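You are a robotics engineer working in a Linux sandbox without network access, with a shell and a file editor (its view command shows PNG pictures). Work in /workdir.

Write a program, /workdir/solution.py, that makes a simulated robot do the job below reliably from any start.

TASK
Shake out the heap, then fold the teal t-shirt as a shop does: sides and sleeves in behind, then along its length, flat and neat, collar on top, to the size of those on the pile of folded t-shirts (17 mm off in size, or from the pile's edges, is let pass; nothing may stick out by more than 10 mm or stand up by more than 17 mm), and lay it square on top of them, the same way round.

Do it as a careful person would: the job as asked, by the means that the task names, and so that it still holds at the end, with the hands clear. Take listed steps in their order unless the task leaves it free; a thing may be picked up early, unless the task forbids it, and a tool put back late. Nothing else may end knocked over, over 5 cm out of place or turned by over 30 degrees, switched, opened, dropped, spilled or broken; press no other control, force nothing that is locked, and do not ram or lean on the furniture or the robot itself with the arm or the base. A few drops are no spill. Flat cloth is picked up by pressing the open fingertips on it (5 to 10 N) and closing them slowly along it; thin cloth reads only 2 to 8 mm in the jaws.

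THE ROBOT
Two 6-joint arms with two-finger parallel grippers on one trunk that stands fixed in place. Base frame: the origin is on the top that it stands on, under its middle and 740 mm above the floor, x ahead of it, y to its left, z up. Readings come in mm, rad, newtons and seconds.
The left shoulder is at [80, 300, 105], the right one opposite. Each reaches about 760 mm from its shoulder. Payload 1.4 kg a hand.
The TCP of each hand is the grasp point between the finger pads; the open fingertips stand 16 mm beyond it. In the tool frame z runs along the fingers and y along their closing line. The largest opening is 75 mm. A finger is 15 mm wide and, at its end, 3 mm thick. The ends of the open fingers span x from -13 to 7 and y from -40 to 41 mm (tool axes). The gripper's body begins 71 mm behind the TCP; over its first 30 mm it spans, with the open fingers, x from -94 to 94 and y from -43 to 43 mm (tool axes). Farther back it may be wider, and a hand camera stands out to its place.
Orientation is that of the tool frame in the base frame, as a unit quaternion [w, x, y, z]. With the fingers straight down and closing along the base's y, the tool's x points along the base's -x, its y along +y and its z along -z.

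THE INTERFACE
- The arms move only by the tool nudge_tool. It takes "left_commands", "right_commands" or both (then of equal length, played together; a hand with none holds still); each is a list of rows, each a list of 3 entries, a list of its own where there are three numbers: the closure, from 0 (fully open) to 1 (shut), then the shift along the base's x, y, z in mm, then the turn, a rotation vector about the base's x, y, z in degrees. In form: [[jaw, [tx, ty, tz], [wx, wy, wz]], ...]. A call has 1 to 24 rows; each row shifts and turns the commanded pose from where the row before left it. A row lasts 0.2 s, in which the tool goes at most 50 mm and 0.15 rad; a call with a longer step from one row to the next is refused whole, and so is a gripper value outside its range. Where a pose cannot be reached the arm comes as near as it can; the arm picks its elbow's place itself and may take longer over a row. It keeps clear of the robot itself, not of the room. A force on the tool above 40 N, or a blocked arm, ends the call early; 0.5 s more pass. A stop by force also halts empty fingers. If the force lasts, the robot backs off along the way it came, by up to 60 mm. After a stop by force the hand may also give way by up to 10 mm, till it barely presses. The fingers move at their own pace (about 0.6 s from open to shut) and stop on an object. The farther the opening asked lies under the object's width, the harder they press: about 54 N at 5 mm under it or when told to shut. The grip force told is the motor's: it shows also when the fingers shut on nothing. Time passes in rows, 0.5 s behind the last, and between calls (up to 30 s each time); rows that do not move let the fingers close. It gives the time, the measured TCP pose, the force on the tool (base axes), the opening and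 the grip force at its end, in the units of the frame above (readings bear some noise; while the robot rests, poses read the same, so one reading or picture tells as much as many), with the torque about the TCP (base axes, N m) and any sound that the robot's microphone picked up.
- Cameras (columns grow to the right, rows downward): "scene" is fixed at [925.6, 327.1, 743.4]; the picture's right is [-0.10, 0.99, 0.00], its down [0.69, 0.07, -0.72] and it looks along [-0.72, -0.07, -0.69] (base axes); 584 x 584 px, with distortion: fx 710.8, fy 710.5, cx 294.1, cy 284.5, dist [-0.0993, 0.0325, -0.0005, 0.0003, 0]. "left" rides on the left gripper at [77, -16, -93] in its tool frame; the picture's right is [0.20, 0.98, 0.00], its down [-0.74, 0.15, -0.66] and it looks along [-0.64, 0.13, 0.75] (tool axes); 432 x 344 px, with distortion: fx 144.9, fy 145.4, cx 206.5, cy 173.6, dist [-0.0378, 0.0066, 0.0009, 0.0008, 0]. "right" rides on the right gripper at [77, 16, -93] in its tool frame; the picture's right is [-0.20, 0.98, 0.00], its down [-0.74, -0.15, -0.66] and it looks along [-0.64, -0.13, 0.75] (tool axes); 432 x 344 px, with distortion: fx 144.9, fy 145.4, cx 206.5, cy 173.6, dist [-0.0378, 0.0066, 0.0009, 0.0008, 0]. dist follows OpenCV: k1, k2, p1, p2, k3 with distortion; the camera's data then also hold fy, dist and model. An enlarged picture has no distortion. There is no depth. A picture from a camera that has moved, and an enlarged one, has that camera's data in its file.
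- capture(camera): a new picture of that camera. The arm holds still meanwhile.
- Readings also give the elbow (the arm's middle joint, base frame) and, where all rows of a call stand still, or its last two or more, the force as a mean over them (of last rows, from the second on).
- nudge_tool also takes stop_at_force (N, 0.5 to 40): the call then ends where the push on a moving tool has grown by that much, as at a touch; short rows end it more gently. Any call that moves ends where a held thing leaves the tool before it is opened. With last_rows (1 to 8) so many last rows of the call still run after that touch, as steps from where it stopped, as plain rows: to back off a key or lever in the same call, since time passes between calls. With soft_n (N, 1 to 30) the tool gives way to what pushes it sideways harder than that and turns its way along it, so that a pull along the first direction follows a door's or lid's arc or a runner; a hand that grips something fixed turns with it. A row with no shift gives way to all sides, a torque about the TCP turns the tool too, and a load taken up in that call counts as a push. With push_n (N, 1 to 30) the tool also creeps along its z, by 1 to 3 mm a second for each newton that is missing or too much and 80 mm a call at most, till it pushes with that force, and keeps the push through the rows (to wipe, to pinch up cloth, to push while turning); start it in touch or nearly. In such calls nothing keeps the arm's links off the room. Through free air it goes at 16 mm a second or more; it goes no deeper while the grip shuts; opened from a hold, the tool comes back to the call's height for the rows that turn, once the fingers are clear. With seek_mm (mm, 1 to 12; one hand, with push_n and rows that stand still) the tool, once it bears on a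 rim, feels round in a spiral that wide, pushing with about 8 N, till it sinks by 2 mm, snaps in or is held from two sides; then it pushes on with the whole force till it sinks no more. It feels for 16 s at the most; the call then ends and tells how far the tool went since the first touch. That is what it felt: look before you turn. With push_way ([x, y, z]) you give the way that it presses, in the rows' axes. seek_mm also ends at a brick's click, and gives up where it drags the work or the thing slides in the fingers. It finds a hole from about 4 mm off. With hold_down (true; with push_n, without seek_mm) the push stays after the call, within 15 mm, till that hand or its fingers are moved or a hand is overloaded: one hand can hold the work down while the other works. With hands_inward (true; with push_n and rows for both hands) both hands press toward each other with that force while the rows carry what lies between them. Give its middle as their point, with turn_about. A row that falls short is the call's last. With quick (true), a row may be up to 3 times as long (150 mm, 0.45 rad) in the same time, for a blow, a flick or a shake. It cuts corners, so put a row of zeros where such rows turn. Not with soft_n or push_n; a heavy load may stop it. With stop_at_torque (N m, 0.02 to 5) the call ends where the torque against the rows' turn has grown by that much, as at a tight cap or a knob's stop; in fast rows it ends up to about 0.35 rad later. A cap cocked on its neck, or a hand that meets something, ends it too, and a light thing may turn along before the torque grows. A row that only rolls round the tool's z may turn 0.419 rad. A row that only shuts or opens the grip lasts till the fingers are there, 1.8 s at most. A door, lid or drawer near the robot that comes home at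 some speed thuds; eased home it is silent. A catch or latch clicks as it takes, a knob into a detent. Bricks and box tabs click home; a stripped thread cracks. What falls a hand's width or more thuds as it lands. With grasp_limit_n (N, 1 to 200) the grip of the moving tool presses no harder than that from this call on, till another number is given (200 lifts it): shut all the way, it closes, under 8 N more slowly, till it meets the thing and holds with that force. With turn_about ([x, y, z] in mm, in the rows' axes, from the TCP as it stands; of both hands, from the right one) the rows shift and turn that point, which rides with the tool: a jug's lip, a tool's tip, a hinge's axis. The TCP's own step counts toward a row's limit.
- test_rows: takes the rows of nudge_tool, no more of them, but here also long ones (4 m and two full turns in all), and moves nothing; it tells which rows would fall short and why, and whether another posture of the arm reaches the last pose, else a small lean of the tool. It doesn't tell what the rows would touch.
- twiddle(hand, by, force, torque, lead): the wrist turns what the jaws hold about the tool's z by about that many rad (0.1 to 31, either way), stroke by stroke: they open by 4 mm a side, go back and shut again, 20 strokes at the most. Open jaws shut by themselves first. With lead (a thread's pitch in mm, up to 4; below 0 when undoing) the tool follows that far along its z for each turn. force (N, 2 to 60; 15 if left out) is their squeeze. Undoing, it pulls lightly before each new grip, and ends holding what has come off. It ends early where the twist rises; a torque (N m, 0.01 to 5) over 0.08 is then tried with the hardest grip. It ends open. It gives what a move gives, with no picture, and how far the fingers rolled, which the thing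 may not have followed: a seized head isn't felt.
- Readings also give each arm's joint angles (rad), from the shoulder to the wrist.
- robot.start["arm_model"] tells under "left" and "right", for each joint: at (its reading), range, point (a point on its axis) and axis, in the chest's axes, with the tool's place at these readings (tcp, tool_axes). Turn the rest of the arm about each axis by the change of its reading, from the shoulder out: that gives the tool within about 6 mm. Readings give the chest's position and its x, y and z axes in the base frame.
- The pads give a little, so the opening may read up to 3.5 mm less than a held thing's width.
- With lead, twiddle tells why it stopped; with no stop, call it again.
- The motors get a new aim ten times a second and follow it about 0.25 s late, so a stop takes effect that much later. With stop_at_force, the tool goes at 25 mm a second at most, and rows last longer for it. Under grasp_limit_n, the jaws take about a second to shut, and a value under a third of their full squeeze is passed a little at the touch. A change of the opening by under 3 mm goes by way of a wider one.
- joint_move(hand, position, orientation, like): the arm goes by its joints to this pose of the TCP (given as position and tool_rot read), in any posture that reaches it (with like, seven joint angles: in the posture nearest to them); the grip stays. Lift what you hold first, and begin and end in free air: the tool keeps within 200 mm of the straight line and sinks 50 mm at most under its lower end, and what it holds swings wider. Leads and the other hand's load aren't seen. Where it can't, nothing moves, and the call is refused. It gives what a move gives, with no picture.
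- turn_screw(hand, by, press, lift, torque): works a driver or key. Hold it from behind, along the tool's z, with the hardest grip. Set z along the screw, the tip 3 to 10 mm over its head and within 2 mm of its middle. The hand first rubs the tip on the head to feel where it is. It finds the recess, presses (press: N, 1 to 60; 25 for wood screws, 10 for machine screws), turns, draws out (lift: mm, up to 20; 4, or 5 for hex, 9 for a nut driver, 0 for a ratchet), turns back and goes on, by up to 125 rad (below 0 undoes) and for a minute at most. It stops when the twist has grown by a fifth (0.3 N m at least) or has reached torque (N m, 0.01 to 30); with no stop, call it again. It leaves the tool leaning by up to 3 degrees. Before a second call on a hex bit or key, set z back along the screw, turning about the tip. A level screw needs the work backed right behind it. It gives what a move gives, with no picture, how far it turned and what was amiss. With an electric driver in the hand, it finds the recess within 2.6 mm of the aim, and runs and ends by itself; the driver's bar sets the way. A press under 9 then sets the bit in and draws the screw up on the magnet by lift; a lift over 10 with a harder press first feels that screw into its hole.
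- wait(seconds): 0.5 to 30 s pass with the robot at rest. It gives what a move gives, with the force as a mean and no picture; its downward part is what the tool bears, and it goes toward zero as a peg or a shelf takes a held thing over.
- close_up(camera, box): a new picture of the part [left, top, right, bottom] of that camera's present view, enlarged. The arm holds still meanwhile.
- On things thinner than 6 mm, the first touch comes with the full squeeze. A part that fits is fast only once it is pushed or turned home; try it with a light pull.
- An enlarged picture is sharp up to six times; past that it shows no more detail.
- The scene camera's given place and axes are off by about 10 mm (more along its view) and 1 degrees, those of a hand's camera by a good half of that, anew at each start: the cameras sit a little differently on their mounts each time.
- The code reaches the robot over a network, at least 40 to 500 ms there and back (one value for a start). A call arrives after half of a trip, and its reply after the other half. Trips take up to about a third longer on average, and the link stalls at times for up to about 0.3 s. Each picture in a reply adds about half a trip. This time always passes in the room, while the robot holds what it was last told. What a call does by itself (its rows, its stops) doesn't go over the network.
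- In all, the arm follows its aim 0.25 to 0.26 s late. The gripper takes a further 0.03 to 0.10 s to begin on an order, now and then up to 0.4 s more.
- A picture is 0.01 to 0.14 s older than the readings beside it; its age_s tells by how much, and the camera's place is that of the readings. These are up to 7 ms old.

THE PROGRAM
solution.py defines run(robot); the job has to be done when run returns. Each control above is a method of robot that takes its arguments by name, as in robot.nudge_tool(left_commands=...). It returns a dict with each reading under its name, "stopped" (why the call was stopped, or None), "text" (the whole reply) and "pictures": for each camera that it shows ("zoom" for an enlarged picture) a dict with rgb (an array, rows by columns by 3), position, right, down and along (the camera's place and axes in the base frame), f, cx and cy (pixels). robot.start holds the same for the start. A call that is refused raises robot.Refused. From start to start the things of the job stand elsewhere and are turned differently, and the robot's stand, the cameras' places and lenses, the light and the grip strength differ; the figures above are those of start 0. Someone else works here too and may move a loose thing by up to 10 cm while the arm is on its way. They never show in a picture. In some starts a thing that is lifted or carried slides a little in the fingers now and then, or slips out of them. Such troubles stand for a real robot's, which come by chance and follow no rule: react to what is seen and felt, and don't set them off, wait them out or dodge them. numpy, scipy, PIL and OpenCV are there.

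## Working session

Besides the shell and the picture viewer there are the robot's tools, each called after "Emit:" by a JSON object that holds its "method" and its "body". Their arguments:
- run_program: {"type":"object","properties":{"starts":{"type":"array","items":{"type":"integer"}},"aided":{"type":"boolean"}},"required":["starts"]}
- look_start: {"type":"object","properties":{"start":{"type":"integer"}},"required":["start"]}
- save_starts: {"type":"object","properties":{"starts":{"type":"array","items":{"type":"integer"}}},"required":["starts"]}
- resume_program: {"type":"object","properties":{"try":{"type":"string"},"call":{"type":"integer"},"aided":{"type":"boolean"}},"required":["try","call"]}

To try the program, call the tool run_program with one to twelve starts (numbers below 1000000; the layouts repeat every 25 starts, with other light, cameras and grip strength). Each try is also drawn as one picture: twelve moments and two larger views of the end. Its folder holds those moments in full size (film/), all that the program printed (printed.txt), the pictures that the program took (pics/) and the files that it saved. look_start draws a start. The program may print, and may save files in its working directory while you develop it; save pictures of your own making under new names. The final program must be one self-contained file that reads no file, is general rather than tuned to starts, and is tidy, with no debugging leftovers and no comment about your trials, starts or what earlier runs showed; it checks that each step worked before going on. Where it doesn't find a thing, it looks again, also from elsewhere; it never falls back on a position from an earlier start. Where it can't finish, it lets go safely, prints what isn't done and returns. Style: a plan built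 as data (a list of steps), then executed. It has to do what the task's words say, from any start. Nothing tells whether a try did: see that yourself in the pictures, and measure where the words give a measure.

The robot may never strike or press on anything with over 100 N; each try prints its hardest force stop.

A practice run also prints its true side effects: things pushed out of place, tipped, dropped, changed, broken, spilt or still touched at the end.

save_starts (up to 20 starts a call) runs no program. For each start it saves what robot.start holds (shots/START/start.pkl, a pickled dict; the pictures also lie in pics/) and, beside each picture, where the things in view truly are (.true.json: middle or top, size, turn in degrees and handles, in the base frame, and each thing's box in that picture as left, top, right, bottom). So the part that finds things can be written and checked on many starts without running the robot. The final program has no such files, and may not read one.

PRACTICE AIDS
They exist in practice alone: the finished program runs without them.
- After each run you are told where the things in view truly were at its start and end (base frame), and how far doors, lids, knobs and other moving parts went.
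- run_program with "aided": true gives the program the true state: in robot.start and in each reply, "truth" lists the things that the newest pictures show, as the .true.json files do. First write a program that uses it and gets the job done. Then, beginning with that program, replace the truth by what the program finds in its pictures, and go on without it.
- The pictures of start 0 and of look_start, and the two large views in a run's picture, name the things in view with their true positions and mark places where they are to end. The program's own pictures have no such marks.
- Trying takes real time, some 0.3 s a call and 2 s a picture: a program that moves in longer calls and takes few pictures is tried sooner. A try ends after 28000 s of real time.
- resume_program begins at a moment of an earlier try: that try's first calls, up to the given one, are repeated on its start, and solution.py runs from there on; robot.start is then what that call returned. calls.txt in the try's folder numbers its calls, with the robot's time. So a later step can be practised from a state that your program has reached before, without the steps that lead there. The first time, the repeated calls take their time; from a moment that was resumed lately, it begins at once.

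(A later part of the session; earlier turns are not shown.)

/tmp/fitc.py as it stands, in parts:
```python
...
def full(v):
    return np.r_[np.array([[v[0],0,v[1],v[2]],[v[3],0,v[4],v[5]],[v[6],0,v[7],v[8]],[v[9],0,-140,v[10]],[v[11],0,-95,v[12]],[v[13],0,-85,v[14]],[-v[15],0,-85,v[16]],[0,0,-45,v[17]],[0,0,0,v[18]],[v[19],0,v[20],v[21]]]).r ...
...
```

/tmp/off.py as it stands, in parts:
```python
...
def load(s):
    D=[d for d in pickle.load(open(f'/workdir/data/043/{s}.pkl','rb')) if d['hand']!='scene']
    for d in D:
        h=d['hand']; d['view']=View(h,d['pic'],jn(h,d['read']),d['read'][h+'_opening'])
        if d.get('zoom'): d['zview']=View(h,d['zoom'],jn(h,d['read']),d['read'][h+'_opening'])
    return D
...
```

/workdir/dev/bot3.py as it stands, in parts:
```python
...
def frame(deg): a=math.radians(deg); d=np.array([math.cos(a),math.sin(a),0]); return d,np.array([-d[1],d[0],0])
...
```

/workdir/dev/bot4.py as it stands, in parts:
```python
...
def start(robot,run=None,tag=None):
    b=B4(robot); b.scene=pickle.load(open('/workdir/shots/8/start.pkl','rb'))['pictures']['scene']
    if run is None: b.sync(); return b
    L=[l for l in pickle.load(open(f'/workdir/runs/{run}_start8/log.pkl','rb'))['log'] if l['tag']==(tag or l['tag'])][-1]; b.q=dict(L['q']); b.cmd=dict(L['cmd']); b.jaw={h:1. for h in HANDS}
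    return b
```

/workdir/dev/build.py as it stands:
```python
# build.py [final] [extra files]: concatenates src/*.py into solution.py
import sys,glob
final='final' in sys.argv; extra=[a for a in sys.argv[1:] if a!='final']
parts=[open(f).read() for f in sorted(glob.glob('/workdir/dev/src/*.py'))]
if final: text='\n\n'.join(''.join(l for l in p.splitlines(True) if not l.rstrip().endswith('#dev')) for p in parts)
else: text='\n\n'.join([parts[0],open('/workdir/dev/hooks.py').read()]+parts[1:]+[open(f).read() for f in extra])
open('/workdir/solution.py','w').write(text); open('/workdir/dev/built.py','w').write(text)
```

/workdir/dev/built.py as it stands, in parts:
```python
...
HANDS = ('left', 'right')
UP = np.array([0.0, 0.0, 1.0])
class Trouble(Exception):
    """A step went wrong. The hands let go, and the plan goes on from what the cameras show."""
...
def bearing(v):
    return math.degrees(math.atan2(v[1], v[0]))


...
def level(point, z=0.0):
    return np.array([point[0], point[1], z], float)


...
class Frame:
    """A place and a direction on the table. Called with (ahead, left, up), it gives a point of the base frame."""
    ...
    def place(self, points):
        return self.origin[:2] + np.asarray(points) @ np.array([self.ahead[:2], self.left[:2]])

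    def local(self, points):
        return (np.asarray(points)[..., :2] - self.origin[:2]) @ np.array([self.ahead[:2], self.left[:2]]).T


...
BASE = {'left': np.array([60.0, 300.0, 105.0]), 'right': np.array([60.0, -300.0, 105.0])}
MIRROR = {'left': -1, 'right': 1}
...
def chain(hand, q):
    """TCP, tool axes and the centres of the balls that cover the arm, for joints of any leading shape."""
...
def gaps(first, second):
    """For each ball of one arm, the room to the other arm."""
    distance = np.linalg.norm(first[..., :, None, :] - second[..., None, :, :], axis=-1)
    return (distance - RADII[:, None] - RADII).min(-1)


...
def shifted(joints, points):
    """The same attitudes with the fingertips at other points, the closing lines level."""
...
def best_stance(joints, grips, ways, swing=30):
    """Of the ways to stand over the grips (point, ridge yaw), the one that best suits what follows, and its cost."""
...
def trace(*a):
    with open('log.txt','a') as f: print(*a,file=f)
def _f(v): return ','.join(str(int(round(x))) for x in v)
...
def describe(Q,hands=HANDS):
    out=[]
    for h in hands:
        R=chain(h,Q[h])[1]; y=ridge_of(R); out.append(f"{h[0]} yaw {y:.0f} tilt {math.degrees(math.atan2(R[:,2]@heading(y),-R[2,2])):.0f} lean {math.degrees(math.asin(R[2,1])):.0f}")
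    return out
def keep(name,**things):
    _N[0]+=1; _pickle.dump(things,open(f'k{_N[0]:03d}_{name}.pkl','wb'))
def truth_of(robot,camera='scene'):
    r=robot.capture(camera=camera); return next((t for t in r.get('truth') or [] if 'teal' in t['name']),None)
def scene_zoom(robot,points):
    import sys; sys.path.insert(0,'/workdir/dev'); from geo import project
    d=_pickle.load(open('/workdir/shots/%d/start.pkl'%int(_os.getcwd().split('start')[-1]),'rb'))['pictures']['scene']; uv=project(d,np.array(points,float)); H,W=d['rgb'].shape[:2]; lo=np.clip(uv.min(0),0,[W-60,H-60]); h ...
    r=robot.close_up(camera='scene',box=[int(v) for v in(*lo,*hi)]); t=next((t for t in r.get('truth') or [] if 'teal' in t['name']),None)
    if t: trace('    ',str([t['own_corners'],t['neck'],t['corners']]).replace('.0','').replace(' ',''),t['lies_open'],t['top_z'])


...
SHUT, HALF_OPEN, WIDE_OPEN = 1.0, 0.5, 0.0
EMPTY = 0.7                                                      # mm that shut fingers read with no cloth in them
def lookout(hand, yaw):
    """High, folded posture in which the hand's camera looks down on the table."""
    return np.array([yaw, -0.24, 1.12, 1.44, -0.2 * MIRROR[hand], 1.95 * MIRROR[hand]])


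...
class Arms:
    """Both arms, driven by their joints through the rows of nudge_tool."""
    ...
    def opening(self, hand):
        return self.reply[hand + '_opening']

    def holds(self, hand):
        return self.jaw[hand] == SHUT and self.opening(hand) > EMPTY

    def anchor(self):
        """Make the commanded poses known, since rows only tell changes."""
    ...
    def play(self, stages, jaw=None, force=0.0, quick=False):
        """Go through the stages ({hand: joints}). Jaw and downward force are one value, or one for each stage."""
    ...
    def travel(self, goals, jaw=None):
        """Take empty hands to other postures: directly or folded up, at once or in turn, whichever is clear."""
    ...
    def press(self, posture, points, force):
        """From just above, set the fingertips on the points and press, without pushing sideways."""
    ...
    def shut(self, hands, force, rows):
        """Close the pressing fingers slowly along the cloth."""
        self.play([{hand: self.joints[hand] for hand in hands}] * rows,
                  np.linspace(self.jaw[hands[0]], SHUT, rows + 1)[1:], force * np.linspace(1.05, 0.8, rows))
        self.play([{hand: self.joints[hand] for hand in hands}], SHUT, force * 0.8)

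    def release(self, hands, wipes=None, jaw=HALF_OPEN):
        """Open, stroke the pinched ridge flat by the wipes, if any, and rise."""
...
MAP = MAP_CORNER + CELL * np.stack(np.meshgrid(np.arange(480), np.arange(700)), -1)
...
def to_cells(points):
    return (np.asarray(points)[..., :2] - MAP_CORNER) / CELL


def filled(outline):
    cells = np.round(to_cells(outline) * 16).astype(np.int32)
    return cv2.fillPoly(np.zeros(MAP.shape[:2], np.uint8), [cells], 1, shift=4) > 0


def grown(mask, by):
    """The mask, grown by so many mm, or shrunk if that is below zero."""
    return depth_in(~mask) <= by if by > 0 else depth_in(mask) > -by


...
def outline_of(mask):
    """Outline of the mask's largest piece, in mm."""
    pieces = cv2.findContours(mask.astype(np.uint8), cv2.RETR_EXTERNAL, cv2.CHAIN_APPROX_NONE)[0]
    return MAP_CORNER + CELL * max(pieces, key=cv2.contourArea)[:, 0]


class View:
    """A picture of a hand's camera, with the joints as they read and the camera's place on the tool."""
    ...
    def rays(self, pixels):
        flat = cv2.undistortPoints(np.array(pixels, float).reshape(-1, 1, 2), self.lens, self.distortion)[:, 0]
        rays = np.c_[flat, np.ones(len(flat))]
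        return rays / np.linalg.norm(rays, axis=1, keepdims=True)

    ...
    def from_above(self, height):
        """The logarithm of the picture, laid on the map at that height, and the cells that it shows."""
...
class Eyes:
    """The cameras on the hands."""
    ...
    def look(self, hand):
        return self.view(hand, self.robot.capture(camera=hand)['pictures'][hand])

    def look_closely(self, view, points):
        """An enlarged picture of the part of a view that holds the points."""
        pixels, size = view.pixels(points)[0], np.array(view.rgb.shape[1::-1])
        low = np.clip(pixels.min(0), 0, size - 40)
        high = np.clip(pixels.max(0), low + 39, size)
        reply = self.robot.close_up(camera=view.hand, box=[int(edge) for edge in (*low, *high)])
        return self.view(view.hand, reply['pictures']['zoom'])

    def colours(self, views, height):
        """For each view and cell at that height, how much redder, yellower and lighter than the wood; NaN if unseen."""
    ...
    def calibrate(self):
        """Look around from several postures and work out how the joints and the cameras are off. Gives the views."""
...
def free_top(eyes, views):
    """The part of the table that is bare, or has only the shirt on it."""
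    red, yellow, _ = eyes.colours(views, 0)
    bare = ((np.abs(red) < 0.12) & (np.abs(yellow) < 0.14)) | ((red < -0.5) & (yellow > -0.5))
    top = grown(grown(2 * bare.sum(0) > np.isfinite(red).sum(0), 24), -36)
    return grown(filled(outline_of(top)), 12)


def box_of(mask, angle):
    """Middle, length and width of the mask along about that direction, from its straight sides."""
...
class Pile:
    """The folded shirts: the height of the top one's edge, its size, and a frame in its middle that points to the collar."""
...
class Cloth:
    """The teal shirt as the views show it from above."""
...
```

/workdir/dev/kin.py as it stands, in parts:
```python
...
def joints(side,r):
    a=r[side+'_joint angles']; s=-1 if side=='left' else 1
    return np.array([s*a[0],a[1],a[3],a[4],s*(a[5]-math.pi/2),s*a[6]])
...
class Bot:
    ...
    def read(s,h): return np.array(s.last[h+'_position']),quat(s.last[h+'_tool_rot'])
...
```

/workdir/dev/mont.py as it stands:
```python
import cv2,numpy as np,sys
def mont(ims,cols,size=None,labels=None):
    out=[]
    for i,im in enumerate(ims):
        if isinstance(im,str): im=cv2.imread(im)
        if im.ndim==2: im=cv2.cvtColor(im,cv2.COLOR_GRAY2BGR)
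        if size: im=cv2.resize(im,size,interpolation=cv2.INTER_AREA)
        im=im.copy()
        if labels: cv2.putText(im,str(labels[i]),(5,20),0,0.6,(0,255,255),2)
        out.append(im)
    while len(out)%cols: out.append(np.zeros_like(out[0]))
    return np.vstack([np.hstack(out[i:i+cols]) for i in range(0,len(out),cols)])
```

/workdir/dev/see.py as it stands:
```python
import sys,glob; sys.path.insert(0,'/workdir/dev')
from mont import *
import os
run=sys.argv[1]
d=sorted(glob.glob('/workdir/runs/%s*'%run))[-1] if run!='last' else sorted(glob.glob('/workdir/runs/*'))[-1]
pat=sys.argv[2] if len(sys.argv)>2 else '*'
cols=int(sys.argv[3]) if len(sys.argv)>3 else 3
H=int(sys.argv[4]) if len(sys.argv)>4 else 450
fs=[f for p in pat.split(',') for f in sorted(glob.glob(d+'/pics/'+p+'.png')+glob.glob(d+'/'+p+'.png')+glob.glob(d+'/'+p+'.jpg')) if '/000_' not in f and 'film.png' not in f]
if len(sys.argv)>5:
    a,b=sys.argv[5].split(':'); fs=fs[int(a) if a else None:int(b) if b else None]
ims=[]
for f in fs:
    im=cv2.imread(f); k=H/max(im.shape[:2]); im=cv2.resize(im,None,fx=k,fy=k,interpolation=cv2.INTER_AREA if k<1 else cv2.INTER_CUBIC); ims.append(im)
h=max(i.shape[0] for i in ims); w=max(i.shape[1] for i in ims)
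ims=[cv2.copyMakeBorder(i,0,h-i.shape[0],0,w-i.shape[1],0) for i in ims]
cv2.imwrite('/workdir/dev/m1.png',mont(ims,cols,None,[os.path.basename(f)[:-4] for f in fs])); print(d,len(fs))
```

```bash
cd /workdir; cat > dev/src/f_bench.py <<'E'
# ------------------------------------------------------------------ handling cloth

class Bench:
    """The table as last seen, and the ways in which the hands pick cloth up from it and lay it down."""

    def __init__(self, robot):
        self.arms = Arms(robot)
        self.eyes = Eyes(self.arms)
        self.top = self.pile = self.cloth = None

    def overlook(self, place):
        """Views from high up on both sides of a place."""
        self.arms.travel({hand: lookout(hand, np.clip((place[1] - 10 * MIRROR[hand]) / 290, -0.65, 0.65)) for hand in HANDS}, SHUT)
        return [self.eyes.look(hand) for hand in HANDS]

    def enlarged(self, views, mask, height):
        outline = outline_of(grown(mask, 35))
        return [self.eyes.look_closely(view, np.c_[outline, np.full(len(outline), height)]) for view in views]

    def find_cloth(self, place, height=4):
        """Look at the shirt, first where it should be, and from other places until all of it is seen."""
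        views = []
        for spot in (place, (0, 250), (0, -250), (0, 0)):
            views += self.overlook(spot)
            try:
                cloth = Cloth(self.eyes, views, height)
            except Trouble:
                continue
            if cloth.whole:
                views = self.enlarged(views if len(views) == 2 else self.overlook(cloth.middle), cloth.mask, height)
                self.cloth = Cloth(self.eyes, views, height)
                record(self, views, height)  #dev
                return self.cloth
        raise Trouble('the shirt is not in sight')

    def find_pile(self):
        views = self.overlook(self.pile.frame.origin)
        rough = Pile(self.eyes, views, self.pile.height)
        self.pile = Pile(self.eyes, self.enlarged(views, rough.mask, rough.height), rough.height)
        return self.pile

    def pinch(self, grips, ways, jaw=HALF_OPEN, force=6, rows=5, least=EMPTY, swing=30):
        """Pinch up the cloth at the grips ({hand: (point, ridge yaw)}), in a stance that suits the ways to come."""
        arms, hands = self.arms, list(grips)
        idle = {hand: lookout(hand, -0.6 * MIRROR[hand]) for hand in HANDS if hand not in grips}
        posture, cost = best_stance(dict(arms.joints, **idle), grips, ways, swing)
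        trace('  stance', round(cost), describe(posture, hands))  #dev
        points = {hand: grips[hand][0] for hand in hands}
        middle = np.mean(list(points.values()), 0)
        apart = {hand: 25 * (point - middle) / (np.linalg.norm(point - middle) + 1) for hand, point in points.items()}
        arms.travel(shifted(posture, {hand: points[hand] + apart[hand] + 130 * UP for hand in hands}), jaw)
        self.check_unmoved(points)
        above = [shifted(posture, {hand: points[hand] + UP * height for hand in hands}) for height in (75, 45, 32)]
        arms.play([{hand: stage[hand] for hand in hands} for stage in above])
        for extra in (0, 4):
            arms.press(dict(posture, **arms.joints), {hand: points[hand] for hand in hands}, force + extra)
            arms.shut(hands, force + extra, rows)
            hands = [hand for hand in hands if arms.opening(hand) < least]
            if not hands:
                return
            arms.play([{hand: above[-1][hand] for hand in hands}] * 2, jaw)
        raise Trouble('the fingers caught too little cloth')

    def check_unmoved(self, points):
        red = self.eyes.colours([self.eyes.look(hand) for hand in points], 4)[0]
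        near = np.min([np.linalg.norm(MAP - point[:2], axis=-1) for point in points.values()], 0) < 110
        expected = red[:, near & (self.cloth.depth > 12)]
        if (np.abs(expected) < 0.1).sum() > 0.15 * np.isfinite(expected).sum() + 30:
            raise Trouble('the shirt has moved')

    def carry(self, ways, **manner):
        """Move what the hands hold, and see that they still hold it."""
        self.arms.carry(ways, **manner)
        if not all(self.arms.holds(hand) for hand in ways):
            raise Trouble('the cloth slipped out')
E
cat >> dev/hooks.py <<'E'
def record(bench,views,height):
    c=bench.cloth; t=truth_of(bench.arms.robot,views[0].hand) if AIDED[0] else None
    for v in views: v.__class__=View
    keep('cloth',views=[v.__dict__ for v in views],wood=bench.eyes.wood,height=height,truth=t,outline=c.outline,sun=c.sun,time=bench.arms.reply['time_s'])
    im=np.zeros(MAP.shape[:2]+(3,),np.float32); n=np.zeros(MAP.shape[:2])
    for v in views:
        tone,seen=v.from_above(height); w=seen/(np.linalg.norm(MAP-v.position[:2],axis=-1)**2+200**2)**4*1e20; im+=np.exp(tone-bench.eyes.wood[v.hand]+np.log([150,112,86]))*w[...,None]; n+=w
    im=np.clip(im/(n[...,None]+1e-9)-8,0,255).astype(np.uint8); _TOP[:]=[im]
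    for p in (t['own_corners']+[t['neck']] if t else []): cv2.circle(im,tuple(to_cells(p).astype(int).tolist()),2,(255,0,0),-1)
    save_top()
    trace(f'SEEN k{_N[0]:03d} area {c.area:.0f} mid {_f(c.middle)} sun {None if c.sun is None else _f(c.sun)}',t and (str([t['own_corners'],t['neck']]).replace('.0','').replace(' ',''),t['lies_open'],t['top_z']) or '')
def save_top(): cv2.imwrite(f'top{_N[0]:03d}.png',np.ascontiguousarray(_TOP[0].transpose(1,0,2)[70:420,170:620,::-1]))
def mark(points,colour=(255,0,255),line=False):
    if not _TOP: return
    P=to_cells(np.array([np.asarray(p)[:2] for p in points])).round().astype(np.int32)
    if line: cv2.polylines(_TOP[0],[P],True,colour,1)
    else:
        for p in P: cv2.circle(_TOP[0],tuple(p.tolist()),4,colour,1)
    save_top()
_TOP=[]; AIDED=[True]
E
cat > dev/x_final.py <<'E'
def setup(robot):
    robot.start.update(robot.wait(seconds=.5)); b=Bench(robot); e=b.eyes; f='/workdir/data/cal_023_126.pkl'
    if _os.path.exists(f):
        e.errors,e.wood,b.top,pd=_pickle.load(open(f,'rb')); b.pile=Pile.__new__(Pile); b.pile.__dict__=pd; b.pile.frame=Frame(*pd['frame']); b.arms.anchor()
        for h in HANDS: b.arms.offset[h]=e.errors[h][:6]; b.arms.joints[h]=b.arms.joints[h]+b.arms.offset[h]
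    else:
        views=e.calibrate(); b.top=free_top(e,views); b.pile=Pile(e,views); b.find_pile()
        if 'mock' not in _os.getcwd(): _pickle.dump((e.errors,e.wood,b.top,dict(b.pile.__dict__,frame=(b.pile.frame.origin,b.pile.frame.angle))),open(f,'wb'))
    p=b.pile; trace('pile',p.frame.origin,p.frame.angle,p.length,p.width,p.height); return b
def run(robot):
    b=setup(robot); arms=b.arms; c=b.find_cloth((410,200),6); S,L,W=box_of(c.mask,90); trace('strip',S.origin,S.angle,L,W); P=b.pile.frame
    d=L/2-230; w=W/2-15; sg={'left':-1,'right':1}
    grips={h:(S(d,w*sg[h]),S.angle+90) for h in HANDS}; mark([g[0] for g in grips.values()])
    lift={h:[S(d,(w+2)*sg[h],z) for z in(60,150,262)] for h in HANDS}
    move={h:[P(135,(w+2)*sg[h],262)] for h in HANDS}
    lay={h:[P(a,(w+2)*sg[h],z) for a,z in((125,242),(-40,92),(-84,60))] for h in HANDS}
    box=[[x,y,z] for x in(130,450) for y in(-340,50) for z in (0,200)]
    b.pinch(grips,{h:lift[h]+move[h]+lay[h] for h in HANDS},WIDE_OPEN,10,12,4.5)
    scene_zoom(robot,[S(i,j,z) for i in(-230,230) for j in(-170,170) for z in(0,130)])
    b.carry({h:lift[h][:2] for h in HANDS},step=14); scene_zoom(robot,[S(i,j,z) for i in(-200,200) for j in(-170,170) for z in(0,230)])
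    b.carry({h:lift[h][2:] for h in HANDS},step=14); scene_zoom(robot,[S(i,j,z) for i in(-150,150) for j in(-170,170) for z in(0,300)])
    b.carry(move,step=25); scene_zoom(robot,box); b.eyes.look('left'); b.eyes.look('right')
    b.carry(lay,step=13,leans=[0,-25,-35]); trace(describe(arms.joints)); scene_zoom(robot,box)
    arms.release(HANDS,{h:-P.ahead*45+UP*8 for h in HANDS})
    c=b.find_cloth(P.origin,52); scene_zoom(robot,box); mark([P(i*b.pile.length/2,j*b.pile.width/2) for i,j in((1,1),(1,-1),(-1,-1),(-1,1))],line=True)
    loc=P.local(c.outline); trace('result',loc.min(0),loc.max(0),truth_of(robot,'right'))
E
cat > dev/mock.py <<'E'
# kinematic stand-in that draws a flat picture of the table; only to catch slips in the code
import sys,os,glob,runpy,pickle,time; sys.path.insert(0,'/workdir/dev')
import numpy as np, cv2, math
from scipy.spatial.transform import Rotation as Rot
import built as B
from built import *
from scipy.optimize import least_squares
def jn(hand,a):
    sign=MIRROR[hand]; return np.array([sign*a[0],a[1],a[3],a[4],sign*(a[5]-math.pi/2),sign*a[6]])
class Mock:
    class Refused(Exception): pass
    def __init__(s,cloths,pile=((278,-161),134)):
        s.st=pickle.load(open('/workdir/shots/8/start.pkl','rb')); s.q={h:jn(h,s.st[h+'_joint angles']) for h in HANDS}; s.jaw=dict.fromkeys(HANDS,0.); s.t=0; s.cloths=cloths; s.n=0; s.held=False
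        s.p={h:chain(h,s.q[h])[:2] for h in HANDS}; s.mount={h:View(h,s.st['pictures'][h],s.q[h],75) for h in HANDS}; s.pile=Frame(*pile); s.start=s.out(); s.start['pictures']=s.st['pictures']; s.worst=99
    def out(s):
        r=dict(text='',stopped=None,time_s=round(s.t,1))
        for h in HANDS:
            q,g=s.q[h],MIRROR[h]; r[h+'_joint angles']=[g*q[0],q[1],0,q[2],q[3],g*q[4]+math.pi/2,g*q[5]]; r[h+'_opening']=round(max(75*(1-s.jaw[h]),6.5 if s.held else 0),1); r[h+'_force']=[0,0,0]
        return r
    def solve(s,h):
        p,R=s.p[h]
        def f(q): t,A,_=chain(h,q); return np.r_[t-p,200*Rot.from_matrix(A@R.T).as_rotvec()]
        s.q[h]=least_squares(f,s.q[h],method='lm').x
    def nudge_tool(s,left_commands=None,right_commands=None,quick=False,**k):
        for i in range(len(left_commands or right_commands)):
            for h,c in(('left',left_commands),('right',right_commands)):
                if not c: continue
                j,d,w=c[i]; assert len(c)<=24 and 0<=j<=1 and np.linalg.norm(d)<=50*(3 if quick else 1) and np.radians(np.linalg.norm(w))<=.15*(3 if quick else 1),(j,d,w)
                s.p[h]=(s.p[h][0]+d,Rot.from_rotvec(w,degrees=True).as_matrix()@s.p[h][1]); s.solve(h)
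                if j==1 and s.jaw[h]<1 and s.p[h][0][2]<45: s.held=True
                if j<1 and s.jaw[h]==1 and s.held: s.held=False; s.n=min(s.n+1,len(s.cloths)-1)
                s.jaw[h]=j
            s.worst=min(s.worst,gaps(*[chain(h,s.q[h])[2] for h in HANDS]).min())
        s.t+=.7+.2*len(left_commands or right_commands); return s.out()
    def joint_move(s,hand,position,orientation,like=None): s.q[hand]=jn(hand,like); s.p[hand]=chain(hand,s.q[hand])[:2]; return s.out()
    def wait(s,seconds): return s.out()
    def draw(s,h):
        d=dict(s.st['pictures'][h]); m=s.mount[h]; t,R,_=chain(h,s.q[h]); P=t+R@m.mount; A=R@m.aim; d.update(position=P,right=A[:,0],down=A[:,1],along=A[:,2])
        v,u=np.mgrid[:344,:432]; r=m.rays(np.c_[u.ravel(),v.ravel()])@A.T; r[:,2]=np.minimum(r[:,2],-1e-3); im=np.zeros((344,432,3),np.uint8)+np.uint8([150,150,150])
        def lay(mask,z,col):
            c=to_cells(P+r*((z-P[2])/r[:,2])[:,None]).reshape(344,432,2).astype(np.float32); im[cv2.remap(mask.astype(np.uint8),c,None,0)>0]=col
        lay((MAP.sum(-1)<990)&(MAP[...,0]-MAP[...,1]<650)&(np.linalg.norm(MAP-[60,300],axis=-1)>90)&(np.linalg.norm(MAP-[150,580],axis=-1)>130),0,(150,110,84))
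        lay(filled(s.pile.place([(-108,87),(92,87),(108,49),(100,0),(108,-49),(92,-87),(-108,-87)])),32,(230,130,70))
        o,sun=s.cloths[s.n]; lay(filled(o),4,(70,130,135))
        if sun is not None: lay(np.linalg.norm(MAP-sun[:2],axis=-1)<25,4,(230,200,80))
        d['rgb']=im; return d
    def capture(s,camera): return dict(pictures={camera:s.draw(camera) if camera!='scene' else s.st['pictures']['scene']})
    def close_up(s,camera,box): return dict(pictures={'zoom':s.draw(camera) if camera!='scene' else None})
def go(cloths,**k):
    os.makedirs('/tmp/mock_start8',exist_ok=True); os.chdir('/tmp/mock_start8'); os.system('rm -f *'); open('log.txt','w')
    B.calibrated=lambda views:{h:np.zeros(12) for h in HANDS}; m=Mock(cloths,**k); t=time.time(); B.run(m); print('mock ok',round(time.time()-t),'s, robot',round(m.t),'s, least gap',round(m.worst))
if __name__=='__main__':
    F=Frame((411,220),90); go([(F.place([(-218,92),(218,92),(218,-92),(-218,-92)]),F(80)),(Frame((278,-161),134).place([(-110,92),(110,92),(110,-92),(-110,-92)]),None)])
E
python dev/build.py dev/x_final.py; python -W ignore dev/mock.py; cut -c1-200 /tmp/mock_start8/log.txt
```

```text
mock ok 12 s, robot 86 s, least gap -7
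  calibrate.travel t=5.5 r0 | l 283,69,372 e 32,10,-37 F 0,0,0 op 0.0 | r 380,-294,373 e 13,6,-36 F 0,0,0 op 0.0 gap 268  
  calibrate.travel t=7.0 r0 | l 242,62,417 e -9,3,8 F 0,0,0 op 0.0 | r 359,-299,417 e -8,2,8 F 0,0,0 op 0.0 gap 293  
  calibrate.travel t=10.5 r0 | l 346,167,403 e 10,1,-6 F 0,0,0 op 0.0 | r 345,-164,403 e 8,3,-6 F 0,0,0 op 0.0 gap 223  
  calibrate.travel t=14.0 r0 | l 359,300,417 e -8,-1,8 F 0,0,0 op 0.0 | r 243,-63,417 e -8,-3,8 F 0,0,0 op 0.0 gap 294  
  calibrate.travel t=19.5 r0 | l 347,144,190 e 17,14,20 F 0,0,0 op 0.0 | r 327,-112,190 e -3,18,20 F 0,0,0 op 0.0 gap 106  
  calibrate.travel t=21.0 r0 | l 334,128,162 e 4,-2,-8 F 0,0,0 op 0.0 | r 336,-132,162 e 6,-2,-8 F 0,0,0 op 0.0 gap 64  
  overlook.travel t=26.5 r4 | l 285,84,380 e 5,-2,-29 F 0,0,0 op 0.0 | r 366,-360,380 e 17,44,-29 F 0,0,0 op 0.0 gap 327  
  overlook.travel t=28.0 r0 | l 273,90,417 e -7,4,8 F 0,0,0 op 0.0 | r 342,-399,417 e -7,4,8 F 0,0,0 op 0.0 gap 349  
pile [ 278.112216   -161.42640512    0.        ] 133.8121634065265 218.29575564595154 176.48591668570126 32
  overlook.travel t=31.5 r1 | l 349,428,403 e 6,8,-6 F 0,0,0 op 0.0 | r 257,-54,403 e 6,6,-6 F 0,0,0 op 0.0 gap 311  
  overlook.travel t=35.0 r0 | l 337,415,417 e -6,-5,8 F 0,0,0 op 0.0 | r 244,-64,417 e -7,-5,8 F 0,0,0 op 0.0 gap 323  
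  overlook.travel t=38.5 r0 | l 257,53,404 e 6,-6,-6 F 0,0,0 op 0.0 | r 349,-427,404 e 6,-7,-6 F 0,0,0 op 0.0 gap 311  
  overlook.travel t=42.0 r1 | l 353,236,417 e -8,1,8 F 0,0,0 op 0.0 | r 352,-232,417 e -8,2,8 F 0,0,0 op 0.0 gap 333  
  overlook.travel t=45.5 r1 | l 349,427,404 e 6,7,-5 F 0,0,0 op 0.0 | r 256,-53,404 e 5,6,-5 F 0,0,0 op 0.0 gap 311  
SEEN k001 area 80572 mid 411,219 sun 410,300 
strip [411.97070245 219.00108634   0.        ] 89.97494547908526 436.0694123019821 185.94575920888872
  stance 163 ['l yaw 2 tilt 25 lean -0', 'r yaw 1 tilt 47 lean 0']
  pinch.travel t=51.0 r1 | l 515,247,161 e 1,40,31 F 0,0,0 op 75.0 | r 332,185,161 e 22,-21,32 F 0,0,0 op 75.0 gap 28  
  pinch.travel t=52.5 r0 | l 515,207,122 e 1,-1,-9 F 0,0,0 op 75.0 | r 309,207,119 e -2,1,-10 F 0,0,0 op 75.0 gap 11  
  run.pinch t=54.2 r0 | l 500,205,33 e 10,-2,1 F 0,0,0 op 75.0 | r 336,208,20 e 2,1,-12 F 0,0,0 op 75.0 gap 21  
  pinch.press t=56.3 r0 | l 452,215,-43 e -38,8,-44 F 0,0,0 op 75.0 | r 312,185,-51 e -22,-22,-54 F 0,0,0 op 75.0 gap -5  
  pinch.shut t=59.4 r0 | l 460,214,-37 e -30,7,-38 F 0,0,0 op 6.5 | r 317,190,-40 e -17,-17,-43 F 0,0,0 op 6.5 gap 3  
  pinch.shut t=60.3 r0 | l 460,214,-37 e -30,7,-38 F 0,0,0 op 6.5 | r 317,190,-40 e -17,-17,-43 F 0,0,0 op 6.5 gap 3  
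  carry.carry t=63.4 r0 | l 492,207,150 e 0,0,0 F 0,0,0 op 6.5 | r 333,205,162 e 1,-2,12 F 0,0,0 op 6.5 gap 19  
  carry.carry t=65.9 r0 | l 487,208,273 e -5,1,11 F 0,0,0 op 6.5 | r 330,206,278 e -2,-1,16 F 0,0,0 op 6.5 gap 16  
  carry.carry t=69.8 r0 | l 241,-4,256 e -1,4,-6 F 0,0,0 op 6.5 | r 128,-124,269 e 1,-5,7 F 0,0,0 op 6.5 gap 27  
  carry.carry t=75.3 r0 | l 397,-170,63 e 2,-3,3 F 0,0,0 op 6.5 | r 276,-272,62 e -2,5,1 F 0,0,0 op 6.5 gap 20  
  carry.carry t=76.2 r0 | l 401,-173,60 e 7,-6,0 F 0,0,0 op 6.5 | r 282,-273,61 e 4,3,1 F 0,0,0 op 6.5 gap 20  
['l yaw 57 tilt 9 lean -20', 'r yaw 67 tilt 10 lean -50']
  release.grip t=77.1 r0 | l 401,-173,60 e 7,-6,0 F 0,0,0 op 37.5 | r 282,-273,61 e 4,3,1 F 0,0,0 op 37.5 gap 20  
  run.release t=79.2 r0 | l 425,-202,154 e -1,-3,6 F 0,0,0 op 37.5 | r 309,-309,156 e 0,0,8 F 0,0,0 op 37.5 gap 16  
  overlook.travel t=84.7 r0 | l 321,100,359 e 41,15,-50 F 0,0,0 op 0.0 | r 358,-374,357 e 0,0,0 F 0,0,0 op 0.0 gap 304  
  overlook.travel t=86.2 r0 | l 273,90,417 e -7,4,7 F 0,0,0 op 0.0 | r 350,-404,409 e 1,-1,0 F 0,0,0 op 0.0 gap 348  
SEEN k002 area 31996 mid 267,-138 sun None 
result [-78.77554667 -95.23472784] [122.31541179  74.23591156] None
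```

```bash
cd /workdir; cat > /tmp/g5.py <<'E'
import sys; sys.path.insert(0,'/workdir/dev')
from mock import *
from mont import mont
F=Frame((411,220),90); m=Mock([(F.place([(-218,92),(218,92),(218,-92),(-218,-92)]),F(80))]); b=Bench(m); B.trace=lambda *a:0
ims=[]
for yl,yr in((.65,.65),(.85,.65),(.85,.4),(-.65,-.5)):
    b.arms.travel({'left':lookout('left',yl),'right':lookout('right',yr)},SHUT)
    for h in HANDS:
        t,seen=b.eyes.look(h).from_above(4); im=(np.exp(t)*(.35+.65*seen[...,None])).clip(0,255).astype(np.uint8); ims.append(cv2.resize(np.ascontiguousarray(im.transpose(1,0,2)[...,::-1]),None,fx=.5,fy=.5))
cv2.imwrite('/workdir/dev/m1.png',mont(ims,4,None,[str(i) for i in range(8)]))
E
cd /tmp; python -W ignore g5.py
```

```text
(no output)
```

View /workdir/dev/m1.png

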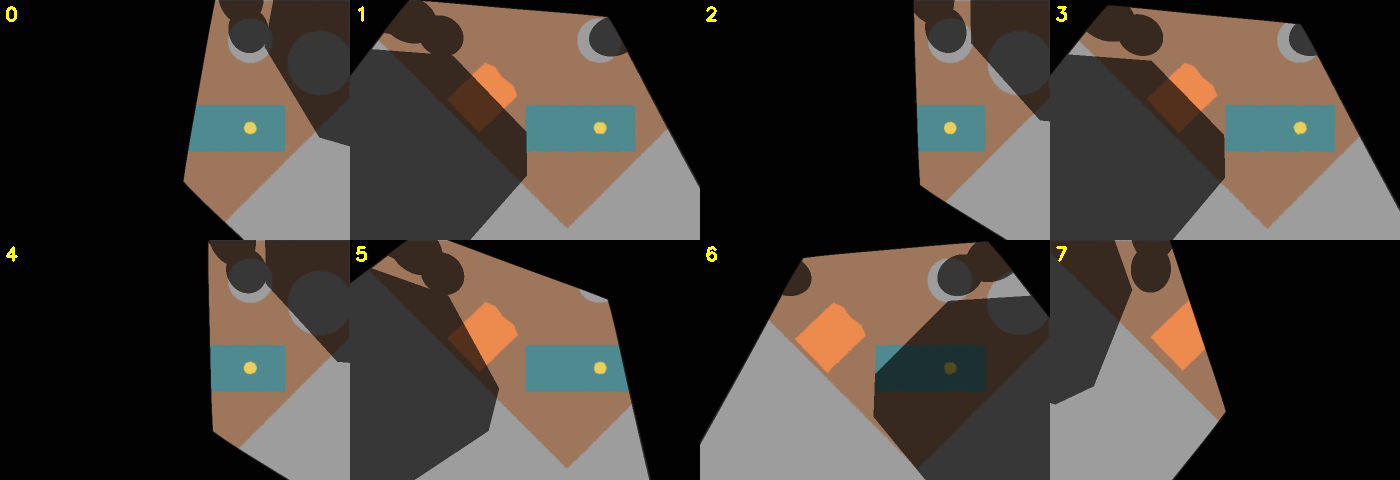

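```bash
cd /workdir; python - <<'E'
p='dev/src/f_bench.py'; s=open(p).read()
s=s.replace('''        self.arms.travel({hand: lookout(hand, np.clip((place[1] - 10 * MIRROR[hand]) / 290, -0.65, 0.65)) for hand in HANDS}, SHUT)
''','''        yaws = {hand: math.radians(bearing(level(place) - BASE[hand])) - 0.5 * MIRROR[hand] for hand in HANDS}
        self.arms.travel({hand: lookout(hand, np.clip(yaws[hand], -0.65, 0.65)) for hand in HANDS}, SHUT)
''').replace("(place, (0, 250), (0, -250), (0, 0))","(place, (400, 350), (400, -350), (400, 0))")
open(p,'w').write(s)
E
python dev/build.py dev/x_final.py; python -W ignore dev/mock.py; grep -v travel /tmp/mock_start8/log.txt | cut -c1-150 | tail -3
```

```text
mock ok 11 s, robot 83 s, least gap -6
  run.release t=75.6 r0 | l 425,-202,154 e 0,-3,6 F 0,0,0 op 37.5 | r 310,-309,156 e 0,0,8 F 0,0,0 op 37.5 gap 16  
SEEN k002 area 28272 mid 274,-150 sun None 
result [-78.17178039 -86.68376608] [100.1455662   76.21064535] None
```

Emit:
{"method": "resume_program", "body": {"try": "023_start8", "call": 126, "aided": true}}

```text
start 8: the program crashed; ended at 335 s after 49 calls; force stops 0; side effects: tee is still touched; picture: runs/044_start8/film.png
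truly, at the start (base frame, mm): teal t-shirt middle [490.0, 146.0, 32.0], its own corners (two of the hem, then the upper outer ends) [[430.0, 198.0, 1.0], [488.0, 154.0, 1.0], [455.0, 42.0, 1.0], [505.0, 239.0, 1.0]], the middle of its top edge [533.0, 71.0, 5.0], 20% lying open; folded orange t-shirt middle [278.0, -161.0, 31.0], turned 44.0 degrees; folded blue t-shirt middle [270.0, -155.0, 10.0], turned 42.0 degrees; lid middle [212.0, 622.0, 126.0], turned 45.0 degrees; pickle crock middle [212.0, 622.0, 61.0], turned 45.0 degrees; stone mortar middle [99.0, 523.0, 45.0], turned 45.0 degrees
truly, at the end (base frame, mm): teal t-shirt middle [414.0, 196.0, 94.0], its own corners (two of the hem, then the upper outer ends) [[338.0, 193.0, 1.0], [471.0, 181.0, 25.0], [431.0, 199.0, 15.0], [400.0, 179.0, 26.0]], the middle of its top edge [425.0, 260.0, 2.0], 16% lying open; folded orange t-shirt middle [278.0, -161.0, 31.0], turned 44.0 degrees; folded blue t-shirt middle [270.0, -155.0, 10.0], turned 42.0 degrees; stone mortar middle [99.0, 523.0, 45.0], turned 45.0 degrees
Traceback (most recent call last):
  File "solution.py", line 866, in run
    b.carry({h:lift[h][2:] for h in HANDS},step=14); scene_zoom(robot,[S(i,j,z) for i in(-150,150) for j in(-170,170) for z in(0,300)])
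    ~~~~~~~^^^^^^^^^^^^^^^^^^^^^^^^^^^^^^^^^^^^^^^^
  File "solution.py", line 841, in carry
    self.arms.carry(ways, **manner)
    ~~~~~~~~~~~~~~~^^^^^^^^^^^^^^^^
  File "solution.py", line 396, in carry
    self.play(route(self.joints, ways, step, leans, turn)[0], quick=quick)
    ~~~~~~~~~^^^^^^^^^^^^^^^^^^^^^^^^^^^^^^^^^^^^^^^^^^^^^^^^^^^^^^^^^^^^^
  File "solution.py", line 359, in play
    self.send(rows[first:first + 24], quick)
    ~~~~~~~~~^^^^^^^^^^^^^^^^^^^^^^^^^^^^^^^
  File "solution.py", line 389, in send
    raise Trouble(self.reply['stopped'] or 'an arm fell short')
<run_path>.Trouble: stopped in row 5 (left hand): the arm was blocked (arm near the other arm); the commanded pose is now the measured one
```

```bash
cd /workdir; d=$(ls -d runs/* | tail -1); cut -c1-220 $d/log.txt; python dev/see.py last '*zoom,top*' 4 430
```

```text
  calibrate.travel t=262.2 r10 | l 296,110,401 e 45,51,-8 F 0,0,1 op 0.0 | r 361,-285,402 e -6,15,-7 F 0,0,-2 op 0.0 gap 273  
  calibrate.travel t=263.8 r1 | l 252,59,412 e 1,0,3 F 0,0,1 op 0.0 | r 366,-300,412 e -1,0,3 F 0,1,-2 op 0.0 gap 287  
  calibrate.travel t=268.0 r5 | l 338,165,410 e 1,-2,1 F 1,-1,0 op 0.0 | r 331,-166,408 e -5,1,-1 F 0,0,2 op 0.0 gap 228  
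  calibrate.travel t=272.3 r5 | l 364,298,406 e -3,-3,-3 F 1,0,0 op 0.0 | r 255,-58,410 e 4,2,1 F 1,-1,1 op 0.0 gap 285  
  calibrate.travel t=278.7 r6 | l 344,144,199 e 14,14,29 F 0,0,1 op 0.0 | r 323,-109,198 e -7,21,28 F -1,1,1 op 0.0 gap 110  
  calibrate.travel t=280.2 r1 | l 331,127,171 e 1,-3,1 F 0,0,1 op 0.0 | r 332,-128,170 e 2,2,0 F 0,1,0 op 0.0 gap 66  
calibration 2839 1156 [-1.   1.   0.4 -0.5  0.6  0.3  3.2  0.7 -0.6  0.1 -0.1  0.  -0.8  0.3  0.8  1.1  0.9 -1.8 -0.5  0.7 -0.4 -0.7  0.1 -0.7] 1.3
  overlook.travel t=291.1 r13 | l 265,59,371 e 12,-3,-39 F 0,0,-2 op 0.0 | r 360,-192,372 e 6,19,-37 F 0,1,-1 op 0.0 gap 177  
  overlook.travel t=292.6 r2 | l 251,63,411 e -2,1,1 F 0,0,-2 op 0.0 | r 353,-212,414 e -1,0,5 F 0,1,-1 op 0.0 gap 216  
pile [ 273.32853283 -169.16297659    0.        ] 134.0025004156613 216.6170959864395 174.75410530330225 24
  overlook.travel t=297.9 r6 | l 367,290,411 e 0,-2,2 F 0,-1,-2 op 0.0 | r 294,-100,411 e 1,0,2 F -1,0,0 op 0.0 gap 294  
  overlook.travel t=302.3 r4 | l 342,417,410 e -2,-2,1 F 0,0,-3 op 0.0 | r 263,-72,408 e -2,0,-1 F 0,-1,1 op 0.0 gap 328  
  overlook.travel t=306.8 r5 | l 370,297,404 e 3,-4,-5 F -1,2,-1 op 0.0 | r 293,-98,408 e 1,0,-1 F -1,0,-1 op 0.0 gap 300  
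SEEN k001 area 71836 mid 413,206 sun 414,299 ('[[[376,5,2],[494,36,2],[379,352,1],[407,333,5]],[399,425,2]]', 0.52, 29.0)
strip [412.17153226 204.27786837   0.        ] 90.38211734805074 421.7214699219081 181.7025830391501
  stance 157 ['l yaw 2 tilt 22 lean -0', 'r yaw 1 tilt 46 lean 0']
  pinch.travel t=315.0 r11 | l 434,276,337 e -7,-1,6 F 0,0,0 op 74.7 | r 308,183,125 e -5,0,-4 F 0,0,2 op 74.9 gap 59  
  pinch.travel t=319.8 r3 | l 511,185,131 e -1,-2,0 F 0,0,2 op 74.7 | r 308,183,124 e -5,0,-5 F -1,0,1 op 74.9 gap 15  
  run.pinch t=322.5 r3 | l 489,187,35 e 1,1,3 F 0,0,1 op 74.7 | r 338,182,35 e 2,-3,3 F 0,2,0 op 74.9 gap 17  
  pinch.press t=324.7 r8 | l 484,185,-4 e -4,0,-4 F -1,1,12 op 74.7 | r 335,187,6 e -1,2,3 F -1,-1,12 op 74.9 gap 17  
  pinch.shut t=327.9 r29 | l 486,185,-4 e -2,-1,-4 F 0,0,10 op 7.2 | r 337,187,6 e 1,2,3 F -2,-4,10 op 7.7 gap 17  
  pinch.shut t=328.9 r9 | l 487,185,-3 e -2,-1,-3 F -1,0,10 op 7.2 | r 337,186,6 e 1,1,3 F -2,-3,9 op 7.7 gap 17  
     [[[360,35,2],[495,61,5],[383,322,1],[411,302,5]],[403,393,2],[[515,63,12],[507,384,13],[319,383,18],[325,33,10]]] 0.46 38.0
  carry.carry t=332.6 r36 | l 486,185,145 e -4,-1,-5 F 0,-1,-2 op 7.1 | r 335,180,141 e 0,-4,-9 F 1,0,-2 op 7.4 gap 19  
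     [[[363,113,2],[476,168,2],[418,211,1],[423,202,9]],[418,315,2],[[495,129,12],[520,301,9],[335,319,12],[331,103,6]]] 0.27 177.0
  carry.carry t=334.6 r15 | l 484,185,176 e -6,0,-86 F 2,-1,1 op 7.1 | r 335,180,171 e 1,-5,-91 F 0,2,1 op 7.4 gap 18 stopped in row 5 (left hand): the arm was blocked (arm near the other arm); the commanded pose is now 
/workdir/runs/044_start8 8
```

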